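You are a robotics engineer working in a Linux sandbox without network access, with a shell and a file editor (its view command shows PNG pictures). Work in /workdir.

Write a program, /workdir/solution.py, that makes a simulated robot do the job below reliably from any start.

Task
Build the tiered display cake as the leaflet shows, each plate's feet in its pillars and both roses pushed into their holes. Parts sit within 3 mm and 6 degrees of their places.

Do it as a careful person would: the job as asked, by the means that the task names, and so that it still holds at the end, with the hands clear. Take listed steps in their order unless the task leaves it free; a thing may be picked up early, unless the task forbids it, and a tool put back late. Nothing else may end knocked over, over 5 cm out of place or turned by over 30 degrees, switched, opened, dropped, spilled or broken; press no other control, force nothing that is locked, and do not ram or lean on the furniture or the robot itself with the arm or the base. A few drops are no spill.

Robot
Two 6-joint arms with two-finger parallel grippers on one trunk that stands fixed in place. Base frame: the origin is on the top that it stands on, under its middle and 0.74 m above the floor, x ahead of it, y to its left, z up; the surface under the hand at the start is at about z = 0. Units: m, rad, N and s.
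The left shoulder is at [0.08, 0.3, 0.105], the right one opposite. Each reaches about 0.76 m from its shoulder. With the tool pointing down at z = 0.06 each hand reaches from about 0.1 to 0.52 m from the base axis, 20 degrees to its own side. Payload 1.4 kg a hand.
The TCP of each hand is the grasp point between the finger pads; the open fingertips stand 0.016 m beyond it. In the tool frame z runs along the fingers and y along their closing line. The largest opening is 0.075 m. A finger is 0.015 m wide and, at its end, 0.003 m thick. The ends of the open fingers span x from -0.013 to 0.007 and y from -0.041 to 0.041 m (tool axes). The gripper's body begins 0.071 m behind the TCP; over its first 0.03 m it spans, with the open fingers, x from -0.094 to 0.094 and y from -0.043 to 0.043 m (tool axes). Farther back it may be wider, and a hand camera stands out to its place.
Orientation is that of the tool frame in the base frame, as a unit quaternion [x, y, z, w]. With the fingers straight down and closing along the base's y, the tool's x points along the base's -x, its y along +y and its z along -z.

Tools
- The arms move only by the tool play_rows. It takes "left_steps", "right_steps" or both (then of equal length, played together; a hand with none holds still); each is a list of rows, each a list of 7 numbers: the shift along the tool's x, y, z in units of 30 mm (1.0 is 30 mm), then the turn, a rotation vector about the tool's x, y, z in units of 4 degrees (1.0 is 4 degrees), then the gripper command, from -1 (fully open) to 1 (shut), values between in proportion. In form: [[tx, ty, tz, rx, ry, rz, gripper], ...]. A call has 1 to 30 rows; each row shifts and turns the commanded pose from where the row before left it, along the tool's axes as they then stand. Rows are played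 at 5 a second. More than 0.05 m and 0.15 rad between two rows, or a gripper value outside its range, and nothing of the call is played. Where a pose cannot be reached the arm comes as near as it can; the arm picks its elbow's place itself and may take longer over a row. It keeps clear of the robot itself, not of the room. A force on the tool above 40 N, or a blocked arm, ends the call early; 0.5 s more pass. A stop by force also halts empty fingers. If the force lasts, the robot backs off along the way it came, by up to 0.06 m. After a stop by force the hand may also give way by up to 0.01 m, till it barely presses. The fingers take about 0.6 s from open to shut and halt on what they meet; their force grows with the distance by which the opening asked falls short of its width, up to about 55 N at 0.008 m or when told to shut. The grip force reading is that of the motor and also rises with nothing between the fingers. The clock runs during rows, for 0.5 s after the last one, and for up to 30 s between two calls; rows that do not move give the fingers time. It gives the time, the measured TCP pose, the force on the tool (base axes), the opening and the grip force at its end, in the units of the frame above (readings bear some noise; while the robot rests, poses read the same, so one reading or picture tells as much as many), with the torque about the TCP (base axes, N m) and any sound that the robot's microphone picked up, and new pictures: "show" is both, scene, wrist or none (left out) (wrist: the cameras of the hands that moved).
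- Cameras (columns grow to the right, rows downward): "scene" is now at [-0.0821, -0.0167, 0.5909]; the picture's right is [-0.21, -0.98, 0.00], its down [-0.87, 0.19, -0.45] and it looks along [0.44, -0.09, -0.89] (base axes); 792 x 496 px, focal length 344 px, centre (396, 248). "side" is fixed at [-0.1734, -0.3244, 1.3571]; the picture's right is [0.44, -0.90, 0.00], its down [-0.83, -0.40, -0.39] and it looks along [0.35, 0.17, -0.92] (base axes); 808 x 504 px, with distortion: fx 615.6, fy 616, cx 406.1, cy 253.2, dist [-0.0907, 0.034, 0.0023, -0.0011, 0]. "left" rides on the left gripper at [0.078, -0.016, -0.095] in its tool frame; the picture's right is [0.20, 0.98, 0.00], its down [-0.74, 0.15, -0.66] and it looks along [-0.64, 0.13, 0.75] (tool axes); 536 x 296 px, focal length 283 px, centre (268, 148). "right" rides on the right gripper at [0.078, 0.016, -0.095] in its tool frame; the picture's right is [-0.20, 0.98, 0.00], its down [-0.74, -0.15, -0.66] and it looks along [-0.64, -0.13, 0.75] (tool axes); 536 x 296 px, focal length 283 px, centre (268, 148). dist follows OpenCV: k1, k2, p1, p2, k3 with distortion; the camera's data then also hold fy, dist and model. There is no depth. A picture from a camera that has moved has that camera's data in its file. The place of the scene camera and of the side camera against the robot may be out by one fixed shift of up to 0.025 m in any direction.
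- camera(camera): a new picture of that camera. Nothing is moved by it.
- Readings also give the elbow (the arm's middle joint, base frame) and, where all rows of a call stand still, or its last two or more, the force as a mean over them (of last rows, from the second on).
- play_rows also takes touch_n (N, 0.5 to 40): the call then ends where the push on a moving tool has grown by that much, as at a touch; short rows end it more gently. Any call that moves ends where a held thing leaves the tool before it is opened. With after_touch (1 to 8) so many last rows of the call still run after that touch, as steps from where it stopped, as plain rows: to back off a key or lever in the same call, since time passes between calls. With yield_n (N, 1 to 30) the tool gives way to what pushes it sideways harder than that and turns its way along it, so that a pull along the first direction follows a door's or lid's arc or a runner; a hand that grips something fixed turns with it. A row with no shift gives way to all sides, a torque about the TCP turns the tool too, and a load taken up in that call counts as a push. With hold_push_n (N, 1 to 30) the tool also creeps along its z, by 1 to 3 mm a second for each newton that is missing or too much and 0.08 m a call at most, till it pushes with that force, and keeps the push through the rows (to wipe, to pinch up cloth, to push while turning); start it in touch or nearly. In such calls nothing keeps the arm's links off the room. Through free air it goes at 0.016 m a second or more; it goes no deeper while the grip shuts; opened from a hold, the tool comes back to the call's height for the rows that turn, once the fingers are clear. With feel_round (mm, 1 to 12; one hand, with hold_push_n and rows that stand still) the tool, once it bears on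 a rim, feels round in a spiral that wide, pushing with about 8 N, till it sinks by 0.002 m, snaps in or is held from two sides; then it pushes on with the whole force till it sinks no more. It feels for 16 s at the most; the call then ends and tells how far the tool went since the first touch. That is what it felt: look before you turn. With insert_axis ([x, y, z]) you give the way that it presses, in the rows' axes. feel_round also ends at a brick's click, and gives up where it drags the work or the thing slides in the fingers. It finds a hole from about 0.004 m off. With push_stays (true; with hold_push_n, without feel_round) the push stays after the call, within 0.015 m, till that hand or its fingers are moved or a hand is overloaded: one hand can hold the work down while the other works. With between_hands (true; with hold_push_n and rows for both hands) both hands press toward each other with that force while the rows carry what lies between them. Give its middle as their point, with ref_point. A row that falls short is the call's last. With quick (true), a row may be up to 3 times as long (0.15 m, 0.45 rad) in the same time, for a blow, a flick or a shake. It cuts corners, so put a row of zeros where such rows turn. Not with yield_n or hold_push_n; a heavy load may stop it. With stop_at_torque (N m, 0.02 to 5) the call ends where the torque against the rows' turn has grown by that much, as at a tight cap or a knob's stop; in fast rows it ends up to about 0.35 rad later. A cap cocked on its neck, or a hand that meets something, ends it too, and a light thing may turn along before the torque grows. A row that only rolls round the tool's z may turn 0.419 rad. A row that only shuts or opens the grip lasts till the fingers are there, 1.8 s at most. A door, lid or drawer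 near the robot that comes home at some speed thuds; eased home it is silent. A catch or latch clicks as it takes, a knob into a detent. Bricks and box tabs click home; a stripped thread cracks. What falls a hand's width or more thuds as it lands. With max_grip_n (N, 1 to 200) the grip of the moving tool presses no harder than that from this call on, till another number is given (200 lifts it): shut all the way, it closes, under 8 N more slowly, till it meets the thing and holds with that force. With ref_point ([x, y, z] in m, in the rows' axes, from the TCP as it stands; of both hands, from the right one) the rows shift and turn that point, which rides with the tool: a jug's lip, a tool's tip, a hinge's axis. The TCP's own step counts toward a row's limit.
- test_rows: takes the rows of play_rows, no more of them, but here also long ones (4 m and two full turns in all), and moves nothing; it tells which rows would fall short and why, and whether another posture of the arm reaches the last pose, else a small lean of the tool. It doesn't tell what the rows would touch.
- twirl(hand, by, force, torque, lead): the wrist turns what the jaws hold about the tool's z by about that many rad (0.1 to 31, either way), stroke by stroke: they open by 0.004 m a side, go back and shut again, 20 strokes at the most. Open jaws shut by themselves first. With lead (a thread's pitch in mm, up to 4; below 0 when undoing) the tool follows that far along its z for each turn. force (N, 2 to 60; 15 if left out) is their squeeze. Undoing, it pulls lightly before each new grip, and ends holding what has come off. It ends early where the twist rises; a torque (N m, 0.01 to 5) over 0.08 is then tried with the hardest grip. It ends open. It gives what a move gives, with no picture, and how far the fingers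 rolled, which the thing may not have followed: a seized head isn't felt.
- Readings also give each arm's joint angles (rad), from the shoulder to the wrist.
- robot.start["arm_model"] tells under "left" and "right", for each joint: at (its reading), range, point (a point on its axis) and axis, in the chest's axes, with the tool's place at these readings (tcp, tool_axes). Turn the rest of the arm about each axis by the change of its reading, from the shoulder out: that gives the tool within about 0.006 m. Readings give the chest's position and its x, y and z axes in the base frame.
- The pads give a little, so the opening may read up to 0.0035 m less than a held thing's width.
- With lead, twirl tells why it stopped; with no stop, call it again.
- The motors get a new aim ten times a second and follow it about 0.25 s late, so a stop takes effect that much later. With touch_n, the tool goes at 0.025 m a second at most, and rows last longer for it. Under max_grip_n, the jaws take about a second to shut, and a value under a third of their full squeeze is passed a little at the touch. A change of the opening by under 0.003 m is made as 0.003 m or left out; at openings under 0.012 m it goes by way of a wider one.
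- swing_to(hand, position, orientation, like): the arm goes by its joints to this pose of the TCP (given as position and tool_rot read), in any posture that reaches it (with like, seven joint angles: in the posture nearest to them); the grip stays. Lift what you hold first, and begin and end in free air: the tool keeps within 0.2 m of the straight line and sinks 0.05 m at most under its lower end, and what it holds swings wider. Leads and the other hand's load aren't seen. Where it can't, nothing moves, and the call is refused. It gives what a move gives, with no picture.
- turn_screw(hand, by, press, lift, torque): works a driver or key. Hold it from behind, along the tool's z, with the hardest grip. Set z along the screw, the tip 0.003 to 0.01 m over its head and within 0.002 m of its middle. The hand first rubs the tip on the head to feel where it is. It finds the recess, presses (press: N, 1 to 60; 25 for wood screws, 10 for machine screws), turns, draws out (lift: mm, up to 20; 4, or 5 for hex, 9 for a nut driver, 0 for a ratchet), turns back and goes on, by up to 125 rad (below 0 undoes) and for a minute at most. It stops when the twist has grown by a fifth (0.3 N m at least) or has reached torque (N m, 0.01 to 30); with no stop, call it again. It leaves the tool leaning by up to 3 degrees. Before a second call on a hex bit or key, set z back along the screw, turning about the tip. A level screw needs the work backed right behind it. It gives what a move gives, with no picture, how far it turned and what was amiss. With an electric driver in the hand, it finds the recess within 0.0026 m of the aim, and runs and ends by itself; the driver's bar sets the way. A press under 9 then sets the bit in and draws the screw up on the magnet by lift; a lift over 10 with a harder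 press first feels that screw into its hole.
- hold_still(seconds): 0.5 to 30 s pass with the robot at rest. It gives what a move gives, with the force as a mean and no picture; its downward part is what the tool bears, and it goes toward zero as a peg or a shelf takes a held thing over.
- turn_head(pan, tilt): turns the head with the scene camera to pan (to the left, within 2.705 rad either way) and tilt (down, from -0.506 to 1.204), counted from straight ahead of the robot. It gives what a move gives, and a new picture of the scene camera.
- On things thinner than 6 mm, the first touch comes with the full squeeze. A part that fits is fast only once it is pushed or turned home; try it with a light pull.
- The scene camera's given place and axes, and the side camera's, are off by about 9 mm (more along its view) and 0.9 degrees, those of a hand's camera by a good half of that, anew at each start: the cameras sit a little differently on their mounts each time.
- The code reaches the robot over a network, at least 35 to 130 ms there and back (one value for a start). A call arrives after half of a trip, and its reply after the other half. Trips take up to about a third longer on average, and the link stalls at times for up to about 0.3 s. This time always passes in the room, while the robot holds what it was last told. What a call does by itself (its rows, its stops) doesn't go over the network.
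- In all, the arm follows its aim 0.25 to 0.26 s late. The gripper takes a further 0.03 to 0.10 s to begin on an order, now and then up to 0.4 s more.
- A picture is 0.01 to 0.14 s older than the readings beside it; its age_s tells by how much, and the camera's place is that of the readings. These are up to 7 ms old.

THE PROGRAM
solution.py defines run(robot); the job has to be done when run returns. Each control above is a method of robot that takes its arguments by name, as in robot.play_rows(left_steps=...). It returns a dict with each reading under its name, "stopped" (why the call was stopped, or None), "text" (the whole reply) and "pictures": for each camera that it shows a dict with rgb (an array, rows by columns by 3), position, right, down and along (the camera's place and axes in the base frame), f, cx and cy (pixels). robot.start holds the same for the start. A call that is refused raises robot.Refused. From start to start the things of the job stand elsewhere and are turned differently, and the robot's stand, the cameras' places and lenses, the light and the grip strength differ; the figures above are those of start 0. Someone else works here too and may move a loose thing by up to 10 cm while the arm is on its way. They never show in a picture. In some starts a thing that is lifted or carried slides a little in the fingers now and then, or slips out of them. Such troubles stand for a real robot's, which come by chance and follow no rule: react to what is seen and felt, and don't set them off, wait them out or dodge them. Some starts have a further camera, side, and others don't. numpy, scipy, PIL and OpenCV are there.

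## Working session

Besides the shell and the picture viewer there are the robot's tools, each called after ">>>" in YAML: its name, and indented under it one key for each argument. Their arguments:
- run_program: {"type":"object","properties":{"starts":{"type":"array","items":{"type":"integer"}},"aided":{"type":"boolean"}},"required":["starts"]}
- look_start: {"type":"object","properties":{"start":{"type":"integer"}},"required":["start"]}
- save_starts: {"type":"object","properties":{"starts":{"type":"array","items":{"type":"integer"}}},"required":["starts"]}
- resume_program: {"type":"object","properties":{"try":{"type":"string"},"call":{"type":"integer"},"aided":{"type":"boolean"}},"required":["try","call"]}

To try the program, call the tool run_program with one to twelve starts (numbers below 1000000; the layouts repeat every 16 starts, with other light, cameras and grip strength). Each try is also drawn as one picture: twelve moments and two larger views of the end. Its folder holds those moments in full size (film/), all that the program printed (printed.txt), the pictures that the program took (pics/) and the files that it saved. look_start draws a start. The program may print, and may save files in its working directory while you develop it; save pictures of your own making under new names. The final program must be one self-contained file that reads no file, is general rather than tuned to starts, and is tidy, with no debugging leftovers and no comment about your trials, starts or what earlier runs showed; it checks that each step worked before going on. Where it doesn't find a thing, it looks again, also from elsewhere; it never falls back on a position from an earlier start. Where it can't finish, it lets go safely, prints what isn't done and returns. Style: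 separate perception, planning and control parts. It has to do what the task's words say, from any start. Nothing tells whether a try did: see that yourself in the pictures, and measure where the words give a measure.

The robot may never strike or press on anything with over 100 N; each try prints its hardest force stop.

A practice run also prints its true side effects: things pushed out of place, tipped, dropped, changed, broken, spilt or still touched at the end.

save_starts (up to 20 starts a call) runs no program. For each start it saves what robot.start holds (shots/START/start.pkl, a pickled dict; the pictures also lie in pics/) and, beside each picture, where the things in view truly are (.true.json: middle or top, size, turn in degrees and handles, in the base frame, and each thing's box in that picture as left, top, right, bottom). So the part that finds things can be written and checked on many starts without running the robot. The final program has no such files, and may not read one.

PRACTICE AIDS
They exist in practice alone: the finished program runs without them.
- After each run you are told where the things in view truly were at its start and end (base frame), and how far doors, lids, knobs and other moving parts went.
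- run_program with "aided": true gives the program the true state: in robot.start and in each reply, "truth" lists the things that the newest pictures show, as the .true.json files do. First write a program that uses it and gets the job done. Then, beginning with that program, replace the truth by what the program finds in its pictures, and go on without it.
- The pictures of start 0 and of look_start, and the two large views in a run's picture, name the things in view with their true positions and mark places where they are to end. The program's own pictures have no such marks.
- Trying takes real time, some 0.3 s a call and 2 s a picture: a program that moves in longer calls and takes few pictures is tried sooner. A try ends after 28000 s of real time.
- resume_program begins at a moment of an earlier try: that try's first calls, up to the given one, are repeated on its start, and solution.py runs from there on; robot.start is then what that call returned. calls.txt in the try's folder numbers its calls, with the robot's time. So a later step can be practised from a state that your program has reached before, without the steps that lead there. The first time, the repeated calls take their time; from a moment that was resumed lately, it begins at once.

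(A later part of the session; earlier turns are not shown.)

```bash
cd /workdir && cat src/j_job*
```

```text
@dataclass(eq=False)
class Step:
    """One part, the tier that carries it, and its place on that tier."""
    name: str
    shape: Turned
    base: Turned
    place: np.ndarray


TOLERANCE = np.array([3 * MM, 3 * MM, 6 * DEG])
FAR_FIRST = [3, 0, 2, 1]
LEAFLET_STEPS = [
    Step("pink rose", ROSE, BOTTOM, BOTTOM.holes[4]),
    *(Step("tall pillar", TALL, BOTTOM, hole) for hole in BOTTOM.holes[FAR_FIRST]),
    Step("middle tier", MIDDLE, BOTTOM, UP * (BOTTOM.top + TALL.top)),
    *(Step("short pillar", SHORT, MIDDLE, hole) for hole in MIDDLE.holes[FAR_FIRST]),
    Step("top tier", TOP, MIDDLE, UP * (MIDDLE.top + SHORT.top)),
    Step("red rose", ROSE, TOP, TOP.holes[0])]


class Fitting:
    """Carries out the first of the steps still to do: takes the part, brings it over its seat, sets it in and checks it."""

    ATTEMPTS = 12

    def __init__(self, bench, steps):
        self.bench, self.rig, self.step = bench, bench.rig, steps[0]
        self.name, self.shape, self.is_tier = self.step.name, self.step.shape, self.step.shape in STANDS
        self.wanted = [step.name for step in steps if step.shape not in STANDS]
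        self.last_known = bench.tiers.get(self.shape)
        self.released = self.fallen = self.seat_in_doubt = False
        self.passed_over, self.pushes, self.cameras = 0, 0, []

    @property
    def base(self):
        return self.bench.tiers[self.step.base]

    @property
    def seat(self):
        return self.base.frame @ shift(self.step.place)

    def miss(self, part):
        """How a part is off its seat: the distance across, the height and the angle."""
        way = gap(seated_pose(part, self.seat), part.frame)
        return np.array([norm(way[:2]), way[2], norm(way[3:])])

    def is_stuck_in(self, part):
        """Whether a rose's stem may be in its hole. The hole grips even its tip, so lifting the rose would lift the tier."""
        tip = part.at(UP * self.shape.bottom) - self.seat[:3, 3]
        return self.shape is ROSE and norm(tip[:2]) < 3.5 * MM and tip[2] < 2.5 * MM and self.miss(part)[2] < 20 * DEG

    @property
    def stuck(self):
        """Whether the pictures plainly showed a rose part of the way in its hole."""
        return bool(self.last_known) and self.last_known.score > 0.4 and self.is_stuck_in(self.last_known)

    def space_for(self, hand, width, load=None, ignored=()):
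        other = self.rig.arm(other_hand(hand)).model
        return Space(self.rig.arm(hand).model, self.bench.besides(*ignored), bulk_of(other, parked(other)), width, load)

    def carry_out(self):
        for arm in self.rig.arms:
            arm.model.shunned.clear()
        self.bench.futile = []
        for attempt in range(self.ATTEMPTS):
            self.bench.unrest = min(0.7 * attempt, 2.0)
            try:
                self.recover(afresh=attempt % 4 == 3)
                if not self.released:
                    self.deliver()
                return self.check()
            except Setback as setback:
                print(f"{self.name}: {setback}")
                note("SETBACK", setback)  #D
        raise Setback(f"the {self.name} could not be put in place")

    def deliver(self):
        delivery = Delivery(self.shape, self.seat, self.space_for)
        arm = next((arm for arm in self.rig.arms if arm.load), None) or self.pick(delivery)
        if not self.is_stuck_in(arm.held):
            arm = self.bring(arm, delivery)
            self.line_up(arm)
        self.push_home(arm)

    # ---- After a setback ----

    def recover(self, afresh=False):
        """Opens the hands that hold nothing, draws the hands back, and notes where a part was lost."""
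        for arm in self.rig.arms:
            other = self.rig.other(arm)
            if arm.load and not arm.holds and not other.holds:
                self.last_known, self.fallen, self.cameras = arm.held, True, []
                self.released = (self.miss(arm.held)[:2] < [0.01, 0.06]).all()
            if arm.load and (other.holds or not arm.holds or self.is_stuck_in(arm.held)):
                self.released |= self.is_stuck_in(arm.held)
                arm.open(released_width(arm.load))
            with suppress(Blocked):
                arm.withdraw()
            if arm.load and afresh and not self.is_tier:
                self.set_down(arm)
        if self.seat_in_doubt:
            self.seat_in_doubt, self.cameras = False, []
            self.bench.follow_cake()

    def set_down(self, arm):
        """Lays a small part on the table; rests a tier on its stand or else on its pillars."""
        if self.is_tier:
            rests = self.bench.furniture[STANDS[self.shape]].frame @ pose(turn(2, np.arange(0, 90, 10) * DEG))
            moves = (Delivery(self.shape, rest, self.space_for).seating(arm.hand, arm.load) for rest in [*rests, self.seat])
            move = next(filter(None, moves), None)
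        else:
            move = setting_down(self.space_for(arm.hand, arm.width, arm.load), arm.hand)
        if not move:
            raise Setback("there is no way to put it down")
        self.approach(move).glide(move.tool, 0.004)
        self.last_known = self.bench.remember(arm.held)
        self.let_go(arm, arm.tool[:3, :3] @ leaving(arm.load) if self.is_tier else move.away)

    # ---- Taking the part ----

    def find(self):
        bench, clues = self.bench, CLUES_ON_CAKE.get(self.shape)
        if self.is_tier:
            return bench.locate_tier(self.last_known)
        if self.stuck:
            return self.last_known, []
        if self.fallen:
            spot = self.last_known.centre - UP * backdrop(self.last_known.centre, DOWN, bench.fixtures)[0]
            bench.take_stock(bench.look_down(spot, (0.24, 0.28)), 0.45, clues if bench.on_a_tier(self.last_known) else CLUES)
        known = sum(part.name == self.name for part in bench.loose)
        if known < (self.wanted.count(self.name) if self.fallen or self.passed_over else 1):
            bench.search([name for name in self.wanted if name == self.name], clues)
        self.fallen = False
        return bench.locate(self.name, self.passed_over)

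    def approach(self, move, share=1.0):
        arm = self.rig.arm(move.hand)
        if not arm.load:
            arm.open(move.opening)
        self.bench.go(arm, arm.model.solve(move.before(share)))
        arm.settle(move.before(share), 1.5 * MM)
        arm.way_out = move.before(share)
        return arm

    def close_on(self, arm, move, part):
        with suppress(Blocked):
            arm.reach(move.before(0.5), tolerance=1.2 * MM)
            arm.reach(move.tool, tolerance=1 * MM)
        if norm(gap(arm.tool, move.tool)[:3]) > 5 * MM:
            raise Blocked(f"the {arm.hand} hand cannot get to it")
        note("closing", gap(arm.tool, move.tool) * ([1e3] * 3 + [57.3] * 3))  #D
        arm.grip(200 if self.is_tier or self.pushes else 30)
        load = part.moved(inverse(arm.tool))
        arm.load = load if self.is_tier else between_pads(load)
        note("gripped", arm.width)  #D
        if not 0.35 * held_width(load) < arm.width < held_width(load) + 6 * MM:
            arm.model.shunned.append(arm.q)
            arm.open(move.opening)
            raise Setback(f"the {arm.hand} hand did not get hold of it")

    def pick(self, delivery):
        bench = self.bench
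        part, views = self.find()
        move = delivery.picking(part)
        if not move:
            self.passed_over += 1
            raise Setback("no hand can take it where it lies")
        note("pick", move.hand, move.cost, move.opening, move.tool[:3, 2], (inverse(move.tool) @ part.frame)[:3, 2:].T.ravel())  #D
        arm = self.approach(move)
        view, others = bench.look(None if self.is_tier else arm), bench.besides(part)
        seen = fit(part, [view.doubted(3 * MM) if self.is_tier else view] + views, resting_belief(part), others)
        score = fit(seen, [view], near(seen.frame, (2 if self.is_tier else 0.5) * MM, 1 * DEG), others, (3, 2)).score
        note("hover", seen, score, true_near(seen.centre), view=view, things=[seen], others=others)  #D
        if Outline(seen, view, others).share > 0.2 and (score < 0.3 or norm(seen.centre - part.centre) > 7 * MM):
            part.score = 0.0
            raise Setback("it is no longer where it was")
        if not self.is_tier and not self.stuck:
            move.tool = seen.frame @ inverse(part.frame) @ move.tool
            part = bench.remember(seen, part)
        self.close_on(arm, move, part)
        bench.forget(part)
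        if self.is_tier:
            arm.bear(WEIGHTS[self.shape])
            arm.way_out = shift(0.025 * UP) @ move.tool
            arm.reach(arm.way_out, 0.004, tolerance=2 * MM)
        elif not self.is_stuck_in(part):
            arm.withdraw()
        return arm

    # ---- Bringing it to its seat ----

    def study_load(self, arm, views):
        """Finds how the part lies in the hand, and tells whether the views show it."""
        if not arm.holds:
            raise Setback(f"it slipped out of the {arm.hand} hand")
        seen = find_held(arm.held, arm.tool, views, self.bench.things)
        note("held", seen, gap(arm.held.frame, seen.frame) * ([1e3] * 3 + [57.3] * 3), true_near(seen.centre), seen.scores.round(2), view=views, things=[seen], others=self.bench.things)  #D
        from_outside = [norm(view.eye - (arm.tool @ arm.model.mount)[:3, 3]) > 0.02 for view in views]
        shown = seen.score > 0.25 and not (seen.scores[from_outside] < 0.25).all()
        if shown:
            arm.load = seen.moved(inverse(arm.tool))
        return shown

    def study_over_seat(self, arm, views):
        anchored = [self.bench.anchored(view, self.base) for view in views]
        if not any(anchored):
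            self.seat_in_doubt = True
            raise Setback(f"the {TIER_NAMES[self.step.base]} is not seen where it was")
        if not self.study_load(arm, [exact or view.doubted() for exact, view in zip(anchored, views)]):
            raise Setback("the pictures do not show how it lies in the hand")

    def bring(self, arm, delivery):
        """Gets the part over its seat, in the sight of the other hand; gives the arm that then holds it."""
        for _ in range(8):
            move, planned = delivery.onward(arm.hand, arm.load), arm.load
            if not move:
                break
            note("onward", move.hand, move.cost, move.offer is not None, move.tool[:3, 2], move.tool[:3, 3])  #D
            if move.offer is not None:
                arm = self.hand_over(arm, move)
                continue
            self.approach(move)
            self.study_over_seat(arm, self.views_of_load(arm))
            if as_planned(planned, arm.load):
                return arm
        raise Setback("there is no way to its seat")

    def views_of_load(self, arm):
        """Pictures of the held part from different sides. The cameras that took the last ones stay there."""
        held, observer = arm.held, self.rig.other(arm)
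        views = [] if self.is_tier else [self.bench.look(arm)]
        self.cameras, wanted = [None] + [arm] * len(views), inspections(held)
        telling = [view for view in views if self.shape is not ROSE and view.frame[2, 2] < -0.3]
        for target, ranges, elevations, sights, keep_low in wanted[len(telling):]:
            with suppress(Blocked):
                views.append(self.bench.watch(target, ranges, elevations, sights, view_dislike(held, keep_low, telling)))
                telling.append(views[-1])
                self.cameras[0] = observer
        return views if self.cameras[0] else views + [self.bench.look()]

    def hand_over(self, giver, move):
        self.bench.go(giver, giver.model.solve(move.offer))
        giver.settle(move.offer, 1.5 * MM)
        planned = giver.load.moved(move.offer)
        views = [view.doubted() for view in self.views_of_load(giver)]
        if not self.study_load(giver, views):
            raise Setback("the pictures do not show how it lies in the hand")
        if not as_planned(planned, giver.held):
            return giver
        grasp = inverse(planned.frame) @ move.tool
        move.tool = giver.held.frame @ grasp
        taker, offered = self.approach(move, 1.3), giver.held
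        self.study_load(giver, [self.bench.look(taker), self.bench.look(giver).doubted()])
        if not as_planned(offered, giver.held):
            return giver
        move.tool = giver.held.frame @ grasp
        self.close_on(taker, move, giver.held)
        if self.is_tier:
            taker.bear(giver.weight)
        taker.way_out = None
        self.let_go(giver, giver.tool[:3, :3] @ leaving(giver.load) * 1.3)
        return taker

    @staticmethod
    def let_go(arm, away):
        was_loaded, spot = arm.weight, arm.tool
        if was_loaded:
            arm.bear(0.0)
        arm.way_out = shift(away) @ spot
        arm.open(released_width(arm.load))
        if was_loaded:
            arm.settle(spot, 3 * MM)
        arm.withdraw()

    # ---- Setting it in ----

    def tool_over_seat(self, arm, height=0.0):
        return shift(height * UP) @ seated_pose(arm.held, self.seat) @ inverse(arm.load.frame)

    def hover(self, arm, clear, tolerance=0.7 * MM):
        """Brings the tip of the peg, or the feet, to some height over the seat."""
        def entered():
            return self.is_stuck_in(arm.held)

        if not entered():
            arm.reach(self.tool_over_seat(arm, clear - self.shape.bottom), 0.004, until=entered,
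                      point=arm.load.at(UP * self.shape.bottom), tolerance=tolerance * np.array([1, 1, 3]))

    def line_up(self, arm):
        """Aims the part at its seat until the pictures show it right over it."""
        clear = (8 if self.shape is ROSE else 4) * MM
        self.hover(arm, clear + 6 * MM, 1.4 * MM)
        for _ in range(3):
            self.hover(arm, clear)
            if self.is_stuck_in(arm.held):
                return
            expected = arm.held.centre
            self.study_over_seat(arm, [self.bench.look(camera) for camera in self.cameras])
            if norm(arm.held.centre - expected) > 2.5 * MM:
                self.study_over_seat(arm, self.views_of_load(arm))
            aside, askew = norm((arm.held.at(UP * self.shape.bottom) - self.seat[:3, 3])[:2]), self.miss(arm.held)[2]
            note("aimed", aside * 1e3, askew * 57.3)  #D
            if aside < 1.3 * MM and askew < (1.2 if self.is_tier else 2.5) * DEG:
                break
        if self.shape is ROSE:
            self.hover(arm, 4 * MM)

    def push_home(self, arm):
        """Lowers the part into its seat, pushes until it sinks no further, and lets go."""
        home, depth = self.tool_over_seat(arm), -self.shape.bottom
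        arm.way_out = self.tool_over_seat(arm, 0.035)
        arm.glide(home, 0.003)
        heights = [np.inf, self.miss(arm.held)[1]]
        note("lowered", heights[-1], gap(arm.tool, home) * ([1e3] * 3 + [57.3] * 3))  #D
        for force in (4, 8, 12, 16, 20, 24, 28, 32) if self.shape is ROSE else (2, 4, 6):
            at_rest = self.shape is not ROSE or force > 16 + 8 * self.pushes and heights[-2] - heights[-1] < 1 * MM
            if force > 8 and heights[-1] > depth - 2 * MM or at_rest and heights[-1] < 1 * MM or heights[-1] < -2.5 * MM:
                break
            arm.press(home, force)
            heights.append(self.miss(arm.held)[1])
            note("pressed", force, heights[-1], gap(arm.tool, home) * ([1e3] * 3 + [57.3] * 3))  #D
        if heights[-1] > 0.55 * depth:
            self.seat_in_doubt = True
            raise Setback("it does not go into its seat")
        arm.press(arm.tool, arm.weight)
        self.last_known, self.released = arm.held, True
        self.pushes += self.shape is ROSE
        if self.step.base is TOP:
            self.straighten_cake(arm)
        self.let_go(arm, arm.tool[:3, :3] @ leaving(arm.load) if self.is_tier else 0.035 * UP)

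    def straighten_cake(self, arm):
        """The pillars have some play, so the last push may leave the cake leaning. Sets it upright by the part in the hand."""
        tier, others = self.base, self.bench.besides(self.base) + [arm.held]
        for _ in range(3 * bool(self.cameras)):
            views = [self.bench.look(camera).doubted() for camera in self.cameras]
            seen = fit(tier, views, near(tier.frame, [3 * MM, 3 * MM, 0.5 * MM], 0.3 * DEG), others)
            lean = (seen.centre - tier.centre) * [1, 1, 0]
            note("lean", lean * 1e3, seen.score, true_near(seen.centre), view=views, things=[seen], others=others)  #D
            if seen.score < 0.4 or not 1.2 * MM < norm(lean) < 5 * MM:
                break
            arm.reach(shift(-lean) @ arm.tool, tolerance=0.5 * MM)

    def check(self):
        """Makes sure that the part sits in its seat; in doubt, by pictures from further sides."""
        bench = self.bench
        placed = replace(self.last_known, frame=seated_pose(self.last_known, self.seat))
        self.last_known = bench.remember(placed, self.last_known)
        limits = TOLERANCE * (1.0 if self.pushes > 1 else [0.8, 0.8, 0.35 if self.is_tier else 0.75])
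        views, self.cameras = [bench.look(camera) for camera in self.cameras], []
        for further in range(3):
            if further or not views:
                target, ranges, elevations, sights, keep_low = inspections(placed)[0]
                views.append(bench.watch(target, ranges, elevations, sights[sights[:, 2] >= self.seat[2, 3] - 1 * MM],
                                         view_dislike(placed, keep_low, views), [placed]))
            seen = fit(placed, [bench.anchored(view, self.base) or view.doubted() for view in views],
                       near(placed.frame, 2 * MM, 3 * DEG), bench.besides(placed), (8, 5, 3, 2))
            note("check", seen, self.miss(seen) * [1e3, 1e3, 57.3], true_near(seen.centre), seen.scores.round(2), view=views, things=[seen], others=bench.besides(placed))  #D
            if seen.score > 0.33 and (np.abs(self.miss(seen)) < limits).all():
                return bench.build_in(placed)
        self.last_known, self.released, self.fallen = bench.remember(seen, placed), False, True
        raise Setback("it does not sit in its place")


def run(robot):
    bench, steps, fitting = Bench(Rig(robot)), list(LEAFLET_STEPS), None
    bench, steps = restore(bench, steps)  #D
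    try:
        if bench.head is None:  #D
         bench.explore()
         bench.search([step.name for step in steps if step.shape not in STANDS])
        while steps:
            checkpoint(bench, 12 - len(steps), steps[0].name)  #D
            fitting = Fitting(bench, steps)
            fitting.carry_out()
            steps.pop(0)
    except (Setback, robot.Refused) as failure:
        print(f"Giving up: {failure}. Not in place: {', '.join(step.name for step in steps)}.")
    for arm in sorted(bench.rig.arms, key=lambda arm: not arm.holds):
        with suppress(Setback, robot.Refused):
            if arm.load:
                fitting.recover()
            if arm.holds:
                fitting.set_down(arm)
            bench.park(arm)
```

```bash
cd /workdir && cat src/g_plan*
```

```text
@dataclass(frozen=True, eq=False)
class Hold:
    """A way to hold a part, at any azimuth round its axis."""
    tool: np.ndarray    # the tool's pose in the part's frame
    back: np.ndarray    # the way by which the open hand leaves, in tool axes
    dislike: float = 0.0
    can_seat: bool = True


def grip_width(shape):
    return 4 * MM if shape in STANDS else 2 * shape.radius


def held_width(load):
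    """The opening of the fingers round a load."""
    return load.shape.top - load.shape.bottom if end_to_end(load) else grip_width(load.shape)


def axis_holds(height, pad, leans, dislike=0.0, can_seat=True):
    """Holds across a small part's axis. At lean 0 the fingers point down along it."""
    return [Hold(pose(turn(1, np.pi - lean * DEG), UP * height) @ shift(-MM * np.array(pad)), -0.035 * UP, dislike, can_seat)
            for lean in leans]


def rim_holds(shape):
    """Holds on a plate's rim, with the fingers as far in as the cake allows."""
    holds = []
    for bearing, flip, pitch in zip(*grid(DEG * np.array([-60, -45, -30, 0, 30, 60, 75, 90]), [1, -1], [0, 3 * DEG])):
        inward = np.array([np.sin(bearing), 0, np.cos(bearing)])
        centres = np.arange(0.03, 0.1, 0.2 * MM)[:, None] * inward
        clear = (distances(centres[:, ::2], ArmModel.FINGER[:, :2]) - ArmModel.FINGER[:, 2]).min(1) > shape.profile[3, 0] + 2 * MM
        plate = pose(turn(0, -flip * pitch)) @ pose(turn(0, -flip * np.pi / 2), centres[clear][0]) @ shift(-2 * MM * UP)
        holds.append(Hold(inverse(plate), -0.028 * inward, 20 * pitch + 1.5 * (-0.6 < bearing < 1.1)))
    return holds


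def holds_for(shape):
    if shape in STANDS:
        return rim_holds(shape)
    leans = np.arange(-170, 181, 10)
    if shape is ROSE:
        return axis_holds(12 * MM, (-1, 0, 4), leans) + axis_holds(12 * MM, (0, 0, 9), leans, 0.7)
    depth, across = 17.5 - shape.radius / MM, leans[np.abs(np.sin(leans * DEG)) > 0.7]
    return (axis_holds(shape.top - 5 * MM, (0, 0, max(7, depth)), leans)
            + axis_holds((shape.top - 4 * MM) / 2, (-2, 0, depth), across, 0.5)
            + axis_holds(2 * MM, (-1, 0, depth), across, 1.5, can_seat=False)
            + [Hold(pose(turn(0, side * np.pi / 2), shape.middle) @ shift(-MM * np.array([aside, 0, depth])),
                    -0.035 * UP, 2 + abs(aside) / 4, can_seat=False) for side in (1, -1) for aside in (-4, 0, 4)])


@dataclass
class Move:
    """A planned pose of a hand, reached along a straight line from a posture a little way off."""
    cost: float
    hand: str
    tool: np.ndarray
    away: np.ndarray
    opening: float = WIDEST
    offer: np.ndarray = None    # in a handover, the pose of the hand that gives

    def before(self, share=1.0):
        return shift(share * self.away) @ self.tool


def cheapest(moves):
    return min((move for move in moves if move and move.cost < 1e3), key=lambda move: move.cost, default=None)


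def cramp(room):
    """A cost for having only this share of the gap that is wanted."""
    return np.where(room > -0.2, 4 * (1 - np.minimum(room, 1)) ** 2 + 10 * ramp(room, 0.3, -0.2), np.inf)


def stretch(model, q):
    slack = model.slack(q)
    return np.where(slack > 0.04, 2 * ramp(slack, 0.2, 0.04) + 4 * ramp(slack, 0.08, 0.04), np.inf)


def strain(space, tools, away, shares=(0.0, 0.25, 0.5, 1.0)):
    """A cost for working at each tool pose and on the line away from it: 0 if roomy, infinite if impossible."""
    q = np.array([space.model.solve(shift(share * away) @ tools) for share in shares])
    cost = stretch(space.model, q).max(0)
    room = np.ones(cost.shape)
    for postures in q:
        hopeful = np.isfinite(cost + cramp(room))
        room[hopeful] = np.minimum(room[hopeful], space.room(postures[hopeful]))
    return cost + cramp(room)


STIFFNESS = np.array([80.0, 80.0, 80.0, 10.0, 10.0, 10.0])


def yielding(model, q, point, force):
    """How far the soft joints give way when the tool exerts a force at a point."""
    return model.torques(q, point, force) / STIFFNESS


def other_hand(hand):
    return HANDS[1 - HANDS.index(hand)]


class Delivery:
    """Works out how a part gets to its seat: which hand takes it how, and whether it changes hands."""

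    HANDOVER = 4.0

    def __init__(self, shape, seat, space_for):
        """space_for(hand, width, load, ignored) gives what a hand has to keep clear of."""
        self.shape, self.seat, self.space_for = shape, seat, space_for
        self.is_tier, self.width, self.holds = shape in STANDS, grip_width(shape), holds_for(shape)
        self.symmetries = pose(turn(2, np.arange(0, 360, 90 if self.is_tier else 10) * DEG))
        azimuths = pose(turn(2, np.arange(0, 360, 2 if self.is_tier else 10) * DEG))
        self.grasps = np.array([azimuths @ hold.tool for hold in self.holds])
        self.backs = np.array([[hold.back] * len(azimuths) for hold in self.holds])
        self.dislikes = np.array([[hold.dislike] for hold in self.holds])
        self.direct = {}
        for hand in HANDS:
            cost = self.seating_costs(hand, seat @ self.grasps)
            cost[[not hold.can_seat for hold in self.holds]] = np.inf
            self.direct[hand] = np.tile(cost.reshape(len(cost), len(self.symmetries), -1).min(1), len(self.symmetries))

    def seating_costs(self, hand, tools):
        space = self.space_for(hand, released_width(Thing(self.shape, np.eye(4))))
        across = ramp(space.model.side * tools[..., 1, 2], -0.5, 0.6) * (0 if self.is_tier else 1.5)
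        cost = strain(space, tools, 0.035 * UP) + across
        if self.shape is ROSE:
            q = np.nan_to_num(space.model.solve(tools))
            pushing = yielding(space.model, q, self.seat[:3, 3], -20 * UP)
            cost += 10 * norm(pushing) + 3 * ramp(space.model.slack(q + pushing), 0.05, -0.05)
        return cost

    def prospects(self, hand, surcharge=0.0):
        """For each grasp by a hand, what the rest of the way to the seat would cost."""
        passed_on = min(self.direct[other_hand(hand)].min(), self.HANDOVER + self.direct[hand].min())
        return self.dislikes + np.minimum(self.direct[hand], passed_on + self.HANDOVER + surcharge)

    def seating(self, hand, load):
        """The best way round to bring the part, held as it is, down into its seat."""
        tools = self.seat @ self.symmetries @ inverse(load.frame)
        cost = self.seating_costs(hand, tools)
        return cheapest([Move(cost.min(), hand, tools[cost.argmin()], 0.035 * UP)])

    def onward(self, hand, load):
        """The next move for a part in a hand: into the seat, or over to the other hand."""
        direct = self.seating(hand, load)
        if direct and direct.cost < self.HANDOVER + 2 + self.direct[other_hand(hand)].min():
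            return direct
        return cheapest([direct, self.handover(hand, load)])

    def picking(self, part):
        """The best grasp on the part where it lies, with the rest of its way in mind."""
        frame = part.frame if self.is_tier else axis_frame(part.axis, part.frame[:3, 3])
        tools, options = frame @ self.grasps, []
        fingers, askew = tools[..., :3, 2], np.abs(tools[..., 2, 1])
        if self.is_tier:
            back, slant = (tools[..., :3, :3] @ self.backs[..., None])[..., 0], np.zeros(askew.shape)
            manners = [(22 * MM, back, 0.0), (14 * MM, back, 1.0)]
        else:
            slant = np.where((fingers[..., 2] < -0.2) & (askew < 0.36), 5 * askew + 1 + fingers[..., 2], np.inf)
            upward = 0.04 * unit(UP - fingers)
            manners = [(16 * MM, upward, 0.0), (7 * MM, upward, 1.5), (11 * MM, -0.04 * fingers, 1.0),
                       (11 * MM, upward * UP, 1.0)]
        widths = np.array([held_width(Thing(self.shape, inverse(hold.tool))) for hold in self.holds])
        for hand in HANDS:
            for spare, away, penalty in manners:
                cost, openings = slant + penalty, np.minimum(widths + spare, WIDEST)
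                for opening in set(openings):
                    sound = np.isfinite(slant) & (openings == opening)[:, None]
                    cost[sound] += strain(self.space_for(hand, opening, ignored=[part]), tools[sound], away[sound])
                total = cost + self.prospects(hand)
                options += [(total[h, a], Move(cost[h, a] + self.holds[h].dislike, hand, tools[h, a], away[h, a], openings[h]))
                            for h, a in enumerate(total.argmin(1))]
        chosen = None
        for hoped, move in sorted(options, key=lambda option: option[0])[:12]:
            if hoped > (chosen.cost - 1 if chosen else 1e3):
                break
            onward = self.onward(move.hand, Thing(self.shape, inverse(move.tool) @ frame))
            if onward:
                chosen = cheapest([chosen, replace(move, cost=move.cost + onward.cost)])
        return chosen

    def second_grasps(self, giver, taker, load, opening, count=40):
        """The grasps that best leave room for the hand that already holds the part, and their costs."""
        hand_parts = giver.group > 3
        radii, wanted = giver.radii[hand_parts], np.where(giver.group[hand_parts] == 5, 2.5 * MM, 10 * MM)

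        def spheres(model, width):
            return np.concatenate([model.links[-1][:, :3], model.finger_centres(width)])

        tools = (load.frame @ self.grasps).reshape(-1, 4, 4)
        cost = self.prospects(HANDS[taker.side < 0], 3.0).ravel() + 3 * ramp(tools[:, 2, 2], -0.3, 0.5)
        hopeful = np.argsort(cost + np.random.default_rng(0).random(len(cost)))[:2500]
        tools, backs, room = tools[hopeful], self.backs.reshape(-1, 3)[hopeful], np.ones(len(hopeful))
        held = held_width(load)
        for given, taken, share in ((held, opening, 0.4), (held, opening, 0), (held, self.width, 0), (released_width(load), self.width, 0)):
            apart = distances(apply(tools @ shift(share * backs), spheres(taker, taken)), spheres(giver, given))
            room = np.minimum(room, ((apart - radii - radii[:, None]) / (wanted + wanted[:, None])).min((1, 2)))
        cost = self.HANDOVER + cost[hopeful] + cramp(2 * room - 1)
        best_ones = np.argsort(cost + np.random.default_rng(1).random(len(cost)))[:count]
        return tools[best_ones], backs[best_ones], cost[best_ones]

    def handover(self, hand, load):
        """Where a hand best offers the part, and how the other hand takes it there."""
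        opening = self.width + (22 if self.is_tier else 14) * MM
        giving, taking = self.space_for(hand, held_width(load), load), self.space_for(other_hand(hand), opening)
        grasps, backs, grasp_costs = self.second_grasps(giving.model, taking.model, load, opening)
        random, count = np.random.default_rng(0), 12000
        places = random.uniform([0.17, -0.3, 0.1], [0.45, 0.2, 0.33], (count, 3))
        turns = turn(2, random.uniform(-np.pi, np.pi, count)) if self.is_tier else Rotation.random(count, random).as_matrix()
        offers = pose(turns, places) @ inverse(load.frame)
        over_cake = ramp(norm((places - self.seat[:3, 3])[:, :2]), 0.17 + self.shape.radius, 0.1)
        cost = stretch(giving.model, giving.model.solve(offers)) + 5 * (places[:, 2] - 0.1) + 1.5 * over_cake
        offers, cost = offers[np.isfinite(cost)], cost[np.isfinite(cost)]
        cost = cost[:, None] + grasp_costs + stretch(taking.model, taking.model.solve(offers[:, None] @ grasps))
        o, g = np.unravel_index(np.argsort(cost, axis=None)[:min(600, np.isfinite(cost).sum())], cost.shape)
        offers, tools, cost = offers[o], offers[o] @ grasps[g], cost[o, g]
        away = (tools[:, :3, :3] @ backs[g, :, None])[..., 0]
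        cost += strain(taking, tools, away, (0, 1.3)) + strain(giving, offers, offers[:, :3, :3] @ leaving(load), (0, 1.3))
        moves = []
        for n in np.argsort(cost)[:min(30, np.isfinite(cost).sum())]:
            a, b = (space.model.spheres(space.model.solve(tool[n]), opening) for space, tool in ((giving, offers), (taking, tools)))
            radii, arm_parts = giving.model.radii, giving.model.group < 4
            apart = (distances(a, b) - radii - radii[:, None])[arm_parts | arm_parts[:, None]].min()
            moves.append(Move(cost[n] + cramp(apart / 0.02 - 0.7), other_hand(hand), tools[n], away[n], opening, offers[n]))
        return cheapest(moves)


def setting_down(space, hand):
    """The best way to lay the small part that a hand holds on a free piece of the table."""
    spots = area_spots(0.06)
    room = np.min([thing.shape.distance(thing.local(spots + 0.01 * UP)) for thing in space.things], 0)
    remote = 5 * norm(spots - [0.25, 0, 0]) + 10 * ramp(room, 0.075, 0.04)
    spots = spots[np.argsort(remote)[:8]]
    resting = np.array(list(resting_poses(space.load.shape, np.zeros(3), (30, 54, 90, 130))))
    spun = resting[::2, None] @ pose(turn(2, np.arange(0, 360, 30) * DEG)) @ inverse(space.load.frame)
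    tools = (shift(spots)[:, None] @ spun[spun[..., 2, 2] < -0.2]).reshape(-1, 4, 4)
    steepness = np.abs((tools @ space.load.frame)[:, 2, 2])
    cost = strain(Space(space.model, space.things, None, space.width + 10 * MM), tools, 0.04 * UP) + tools[:, 2, 2] + 3 * steepness
    return cheapest([Move(cost.min(), hand, tools[cost.argmin()], 0.04 * UP)])


def seated_pose(part, seat):
    """The pose in the seat that takes the least turning of the part."""
    if part.shape in STANDS:
        return nearest_turn(seat, part.frame)
    tilt = np.arccos(np.clip(part.axis @ seat[:3, 2], -1, 1))
    return pose(rot(tilt * unit(np.cross(part.axis, seat[:3, 2]))) @ part.frame[:3, :3], seat[:3, 3])


def as_planned(planned, part):
    change = gap(planned.frame, part.frame)
    return norm(change[:3]) < 6 * MM and norm(change[3:]) < 7 * DEG


def inspections(part):
    """Two pictures that tell a part's pose: target, ranges, elevations, points to see, and the worth of a low camera."""
    shape = part.shape
    if shape in STANDS:
        return [(part.at(-0.01 * UP), (0.2, 0.24, 0.28), (25, 35, 45), part.at(ring(shape.radius, 0, np.arange(6))), 0),
                (part.at(-0.02 * UP), (0.15, 0.18, 0.22, 0.26), (-5, 0, 5, 10, 17, 25), part.at(shape.feet - 7 * MM * UP), 6)]
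    if shape is ROSE:
        sights = part.at(np.r_[[shape.bottom * UP] * 3, ring(11 * MM, 0, np.arange(6))])
        return [(part.at(-6 * MM * UP), (0.15, 0.18, 0.22, 0.27), (0, 6, 12, 22, 35), sights, 6 * part.axis[2])] * 2
    sights = part.at(ring(shape.radius, np.linspace(shape.bottom - 0.01, shape.top, 12), 2.4 * np.arange(12)))
    return [(part.at(-6 * MM * UP), (0.15, 0.18, 0.22, 0.27), (12, 22, 35), sights, 0)] * 2


def view_dislike(part, keep_low, earlier):
    """A cost for each direction from a part to a camera. Best is a view across its axis that is unlike
    the earlier ones and has the room's clutter and glare behind it."""
    def dislike(outward):
        alike = sum((outward @ unit(view.eye - part.centre)) ** 2 for view in earlier)
        end_on = (outward @ part.axis) ** 2 * (part.shape not in STANDS)
        return keep_low * outward[:, 2] + 3 * alike + 3 * end_on + 2 * ramp(outward[:, 0], -0.4, 0.6)
    return dislike


def released_width(load):
    return min(held_width(load) + (26 if load.shape in STANDS else 8) * MM, WIDEST)


def leaving(load):
    """The way, in tool axes, by which an opened hand gets clear of what it held."""
    return -0.028 * unit(load.frame[:3, 3] * [1, 0, 1]) if load.shape in STANDS else -0.035 * UP
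```

```bash
cd /workdir && cat src/i_scene*
```

```text
# ======================================================================================
# The job
# ======================================================================================

class Bench:
    """Keeps track of what is where, by taking the cameras to where they see it."""

    SCAN = np.c_[tuple(grid([0.42, 0.17], [0.42, 0.2, -0.02, -0.24, -0.46], [0.0]))]

    def __init__(self, rig):
        self.rig = rig
        self.calibration = Calibration([arm.model for arm in rig.arms], [arm.read_pose for arm in rig.arms])
        self.tiers, self.furniture = {}, {}
        self.loose, self.seated = [], []
        self.floor, self.head = 0.135, None
        self.unrest, self.random, self.futile = 0, np.random.default_rng(0), []

    @property
    def fixtures(self):
        return list(self.tiers.values()) + list(self.furniture.values()) + self.seated

    @property
    def things(self):
        return self.fixtures + self.loose

    def besides(self, *ignored):
        return [thing for thing in self.things if thing not in ignored]

    def forget(self, part):
        self.loose = [other for other in self.loose if other is not part]
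        self.tiers.pop(part.shape, None)

    def remember(self, part, instead_of=None):
        self.forget(instead_of or part)
        if part.shape in TIER_NAMES:
            self.tiers[part.shape] = part
        else:
            self.loose.append(part)
        return part

    def build_in(self, part):
        if part.shape not in TIER_NAMES:
            self.forget(part)
            self.seated.append(part)

    # ---- Getting about ----

    def space(self, arm):
        other = self.rig.other(arm)
        return Space(arm.model, self.things, bulk_of(other.model, other.q, other.width, other.load), arm.width, arm.load, self.floor)

    def go(self, arm, q):
        """Takes an arm to a posture. The other arm makes way if it has to and can."""
        other, pace = self.rig.other(arm), 0.012 if arm.weight else 0.03
        if other.load or not self.space(arm).crowded(q):
            with suppress(Blocked):
                return arm.travel(self.space(arm), q, pace)
        try:
            self.park(arm if other.load else other)
            return arm.travel(self.space(arm), q, pace)
        except Blocked:
            arm.model.shunned.append(q)
            raise

    def park(self, arm):
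        if effort(arm.q, parked(arm.model)) > 0.05:
            arm.travel(self.space(arm), parked(arm.model))

    def look(self, arm=None):
        return self.rig.look(arm) if arm else self.rig.look().placed(self.head)

    def lookouts(self, arm, target, ranges, elevations, sights, dislike, others):
        """Postures from which an arm's camera sees a target, each with its cost and the share of sights hidden."""
        other = self.rig.other(arm)
        beside = other.model, other.q if other.load else parked(other.model), other.width
        space = Space(arm.model, self.things, bulk_of(*beside, other.load, (0, 0.035) if other.load else (0,)), floor=self.floor)
        postures, cameras = viewpoints(space, target, ranges, elevations, asides=(-22, 0, 22))
        outward = cameras[:, :3, 3] - target
        cost = (0.3 * effort(postures, arm.q) + 4 * norm(outward) + dislike(unit(outward)) + 0.3 * stretch(arm.model, postures)
                + 8 * (1 + (unit(outward) * cameras[:, :3, 2]).sum(1)))
        cost += self.unrest * unit(outward) @ unit(self.random.normal(size=3))
        cost += sum(3 * ramp(norm(cameras[:, :3, 3] - eye), 0.15, 0.03) for spot, eye in self.futile if norm(spot - target) < 0.04)
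        for n in np.argsort(cost)[:150]:
            bodies = Bulk([(arm.model, postures[n], WIDEST), beside])
            hidden = 1 - View(arm.first_picture, cameras[n], bodies).shows(sights, others).mean()
            if hidden < 0.7:
                yield cost[n] + 4 * hidden, arm, postures[n]
            if not hidden:
                break

    def watch(self, target, ranges, elevations, sights=None, dislike=lambda outward: 0, ignored=()):
        """Takes a picture of a target with an empty hand, from the handiest place that has a clear sight of it."""
        sights, arms = target[None] if sights is None else sights, [arm for arm in self.rig.arms if not arm.load]
        for places in ((ranges, elevations), ((0.2, 0.26, 0.33, 0.4), (8, 20, 35, 50, 65))):
            choices = [choice for arm in arms for choice in self.lookouts(arm, target, *places, sights, dislike, self.besides(*ignored))]
            if choices:
                _, arm, q = min(choices, key=lambda choice: choice[0])
                self.go(arm, q)
                arm.open()
                return self.look(arm)
        raise Blocked("no camera can get a sight of the place")

    def look_down(self, spot, ranges, ignored=None):
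        sights = spot + ring(np.repeat([0, 0.025], [3, 6]), 0, np.arange(9))
        return self.watch(spot, ranges, (45, 58, 70), sights, lambda outward: -4 * outward[:, 2], ignored or self.things)

    # ---- Getting to know the place ----

    def explore(self):
        """Finds the large things and calibrates both arms by them; begins anew if that goes wrong."""
        for arm in self.rig.arms:
            arm.anchor()
        for self.unrest, pan in enumerate((0.0, 0.0, 0.5, -0.5)):
            self.calibration.reset()
            try:
                if self.unrest:
                    for arm in self.rig.arms:
                        self.park(arm)
                    self.rig.turn_head(pan)
                self.overview()
                self.calibration.mark(self.tiers[BOTTOM])
                self.park(self.rig.left)
                for arm in self.rig.arms:
                    self.park(self.rig.other(arm))
                    self.survey(arm, BOTTOM, 10, (0.2, 0.26, 0.32))
                self.find_tiers()
                note("calibrated", list(self.tiers.values()))  #D
                for arm in self.rig.arms:
                    self.park(arm)
                self.overview(self.tiers[BOTTOM])
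                self.floor = 0.075
                return
            except Setback as setback:
                print(f"looking round: {setback}")
                note("SETBACK", setback)  #D
        raise Setback("the tiers could not be found")

    def overview(self, cake=None):
        """Finds the bottom tier, the leaflet and the rack from the head, and the head's true pose by that tier."""
        view = self.rig.look()
        seen = find_fixture(BOTTOM, view, QUARTER, unsure=0.012)
        if not seen or seen.score < 0.5:
            raise Setback("the bottom tier is not in sight")
        cake = cake or self.remember(replace(seen, frame=levelled(seen.frame, 0.0)))
        view.frame = self.head = cake.frame @ inverse(nearest_turn(seen.frame, cake.frame)) @ view.frame
        for shape, yaws, lean in ((LEAFLET, range(-30, 31, 6), LEAFLET_LEAN), (RACK, range(-90, 90, 10), 0)):
            found = find_fixture(shape, view, np.array(yaws) * DEG, lean=lean, others=[cake])
            if found and found.score > 0.4:
                self.furniture[shape] = found
        if RACK in self.furniture:
            self.furniture[BRACKETS[RACK]] = Thing(BRACKETS[RACK], self.furniture[RACK].frame)
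        note("overview", seen, [t for t in self.furniture.values() if t.score])  #D

    def survey(self, arm, shape, count, ranges):
        """Calibrates an arm by pictures of a tier from many sides."""
        calibration, views, misfits = self.calibration, [], []
        postures, _ = viewpoints(self.space(arm), self.tiers[shape].at(UP * shape.top), ranges, (25, 40, 55, 70, 85), 0.04)
        for q in varied(postures[arm.model.slack(postures) > 0.15], count, arm.q):
            with suppress(Blocked):
                self.go(arm, q)
            views.append(self.look(arm))
            others = self.besides(self.tiers[shape])
            guess = slide(self.tiers[shape], views[-1], 0.06 if len(calibration.sightings[arm.model]) < 3 else 0.02, others)
            seen = fit(guess, views[-1:], near(guess.frame, 0.02, 0.06), others, (12, 8, 5, 3, 2))
            if seen.score > 0.55:
                calibration.add(arm.model, arm.read_pose, arm.lag, views[-1], seen)
                tips = find_fingertips(views, arm.model, arm.width) if len(views) > 4 else None
                if tips is not None:
                    calibration.tips[arm.model] = views[-1], arm.width, tips
                misfits.append(calibration.solve())
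                self.tiers.update(calibration.marks)
            note("cal", arm.hand, guess.score, seen.score, misfits[-1:], view=views[-1], things=[seen])  #D
        if len(misfits) < count // 2 or misfits[-1] > 2.5:
            raise Setback(f"the {arm.hand} camera's pictures of the {TIER_NAMES[shape]} do not agree")

    def find_tiers(self):
        """Looks for the two tiers on their stands: beside the bottom tier first, then all over the table."""
        self.tiers = {BOTTOM: self.tiers[BOTTOM]}
        self.furniture = {shape: thing for shape, thing in self.furniture.items() if shape in (RACK, LEAFLET)}
        for spot in [self.tiers[BOTTOM].centre + [0.06, -0.25, 0.03], *self.SCAN[::-1]]:
            missing = [shape for shape in STANDS if shape not in self.tiers]
            view = missing and self.look_down(spot, (0.3, 0.34))
            for shape in missing:
                tier = find_fixture(shape, view, QUARTER if shape is MIDDLE else [0.0], STAND_HEIGHT, others=self.fixtures)
                note("tier", tier, view=view, things=[tier])  #D
                if tier and tier.score > 0.5:
                    self.calibration.mark(self.remember(replace(tier, frame=levelled(tier.frame, STAND_HEIGHT))))
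        if len(self.tiers) < 3:
            raise Setback("a tier is not in sight")
        for shape in STANDS:
            self.survey(self.rig.arms[int(self.tiers[shape].centre[1] < 0)], shape, 3, (0.19, 0.24))
        for shape in STANDS:
            self.furniture[STANDS[shape]] = Thing(STANDS[shape], self.tiers[shape].frame)
            self.furniture[BRACKETS[shape]] = Thing(BRACKETS[shape], shift(self.tiers[shape].centre * [1, 1, 0]))

    # ---- Finding parts ----

    def take_stock(self, view, farthest, clues=CLUES):
        """Replaces what is known of the loose parts by what a view shows of them."""
        found = find_parts(view, self.fixtures, farthest, clues)
        note("stock", found, view=view, things=found, others=self.fixtures)  #D

        def outdated(part):
            in_sight = Outline(part, view, self.fixtures).share > 0.9 and norm(part.centre - view.eye) < farthest - 0.05
            return in_sight and (clues == CLUES_ON_CAKE[part.shape] or not self.on_a_tier(part)) or any(
                norm(part.centre - new.centre) < 0.02 and (new.shape is ROSE) == (part.shape is ROSE) for new in found)
        self.loose = [part for part in self.loose if not outdated(part)] + found
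        return found

    def on_a_tier(self, part):
        return any(norm(tier.local(part.centre)[:2]) < tier.shape.radius + 0.01 for tier in self.tiers.values())

    def search(self, names, clues_on_cake=CLUES):
        """Looks over the table and the tiers, with the head and then with the hands, until these parts are known."""
        def all_known():
            return not Counter(names) - Counter(part.name for part in self.loose)

        for arm in self.rig.arms:
            self.park(arm)
        self.take_stock(self.look(), 1.0)
        places = [(tier.at(UP * tier.shape.top), (0.22, 0.26), clues_on_cake) for tier in self.tiers.values()]
        for spot, ranges, clues in [(spot, (0.3, 0.34, 0.4), CLUES) for spot in self.SCAN] + places:
            if all_known():
                break
            with suppress(Blocked):
                view = self.look_down(spot, ranges)
                self.take_stock(view, 0.5, clues)
                if not all_known():
                    self.futile.append((spot, view.eye))

    def locate(self, name, passed_over=0):
        """A loose part of this name, freshly seen from above and from the side, and those views."""
        def room_round(part):
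            return self.on_a_tier(part) + min(other.shape.distance(other.local(part.centre)) for other in self.besides(part))

        known = sorted((part for part in self.loose if part.name == name), key=room_round, reverse=True)
        if not known:
            raise Setback("it is nowhere in sight")
        part = known[passed_over % len(known)]
        for _ in range(3):
            above, spot = self.look_down(part.centre, (0.21, 0.25, 0.3), self.loose), part.centre
            self.forget(part)
            clues = CLUES_ON_CAKE[part.shape] if self.on_a_tier(part) else CLUES
            found = [part for part in self.take_stock(above, norm(above.eye - spot) + 0.13, clues) if part.name == name]
            part = min(found, key=lambda part: norm(part.centre - spot), default=part)
            if found and norm(part.centre - spot) < 0.02:
                break
            self.futile.append((spot, above.eye))
        if not found:
            raise Setback("it is not where it was")
        aside = self.watch(part.centre, (0.16, 0.2, 0.25), (30, 42, 55), part.at(part.shape.spheres[0]),
                           lambda outward: outward @ (3 * unit(above.eye - part.centre) + [0.7, 0, 0]), [part])
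        views, pixel = [above.doubted(), aside.doubted()], above.project(part.centre)
        seen = best([explain_patch(views, pixel, [part.shape], self.besides(part), levels_under(above, pixel, self.fixtures)),
                     fit(part, views, resting_belief(part), self.besides(part))])
        note("located", part, seen, true_near(seen.centre), view=views, things=[seen], others=self.besides(part))  #D
        if seen.score < 0.35 or (seen.scores < 0.22).any():
            self.futile.append((part.centre, views[np.argmin(seen.scores)].eye))
            raise Setback("two pictures of it do not agree")
        return self.remember(replace(seen, name=name), part), views

    def locate_tier(self, rough):
        """A tier that is not yet built in, freshly seen, and the view of it."""
        view, others = self.look_down(rough.centre, (0.22, 0.26, 0.3)), self.besides(self.tiers.get(rough.shape))
        guess = slide(rough, view, 0.02, others)
        seen = fit(guess, [view], near(guess.frame, [0.01, 0.01, 0.3 * MM], [0.002, 0.002, 0.1]), others, (10, 6, 4, 2.5, 2))
        if seen.score < 0.5:
            found = [find_fixture(rough.shape, view, QUARTER, height, others=others, unsure=0.03) for height in np.arange(0.007, 0.22, 0.035)]
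            seen = best([seen] + [tier for tier in found if tier])
        note("tier located", seen, true_near(seen.centre), view=view, things=[seen], others=others)  #D
        if seen.score < 0.5:
            raise Setback("it is not where it was")
        self.remember(seen)
        self.take_stock(view, 0.4)
        return seen, [view]

    def follow_cake(self):
        """Looks whether the bottom tier was shifted or turned, and if so moves all that is built on it along."""
        cake, rough = self.tiers[BOTTOM], find_fixture(BOTTOM, self.look(), [0.0])
        stack = [cake] + [thing for thing in self.besides(cake) if norm(cake.local(thing.centre)[:2]) < 0.09]
        rough = rough if rough and rough.score > 0.45 else cake
        view = self.look_down(rough.at(UP * BOTTOM.top), (0.27, 0.31))
        seen = fit(slide(rough, view, 0.01), [view], near(rough.frame, [0.01, 0.01, 1 * MM], 0.3 * DEG))
        motion = stack_motion(stack, seen.centre, view)
        change = gap(cake.frame, motion @ cake.frame)
        note("follow", rough, seen, change * ([1e3] * 3 + [57.3] * 3), view=view, things=[t.moved(motion) for t in stack])  #D
        if seen.score > 0.4 and (norm(change[:3]) > 3 * MM or norm(change[3:]) > 2 * DEG):
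            for thing in stack:
                thing.frame = motion @ thing.frame

    def anchored(self, view, tier):
        """The view with its camera's pose corrected by what it shows of a tier that is in place, or None."""
        others = self.besides(tier) + [arm.held for arm in self.rig.arms if arm.load]
        seen = fit(tier, [view], near(tier.frame, 1.5 * MM, 0.4 * DEG), others)
        note("anchor", seen.score, gap(tier.frame, seen.frame) * ([1e3] * 3 + [57.3] * 3))  #D
        return view.placed(tier.frame @ inverse(seen.frame) @ view.frame, 0.3 * MM) if seen.score > 0.4 else None
```

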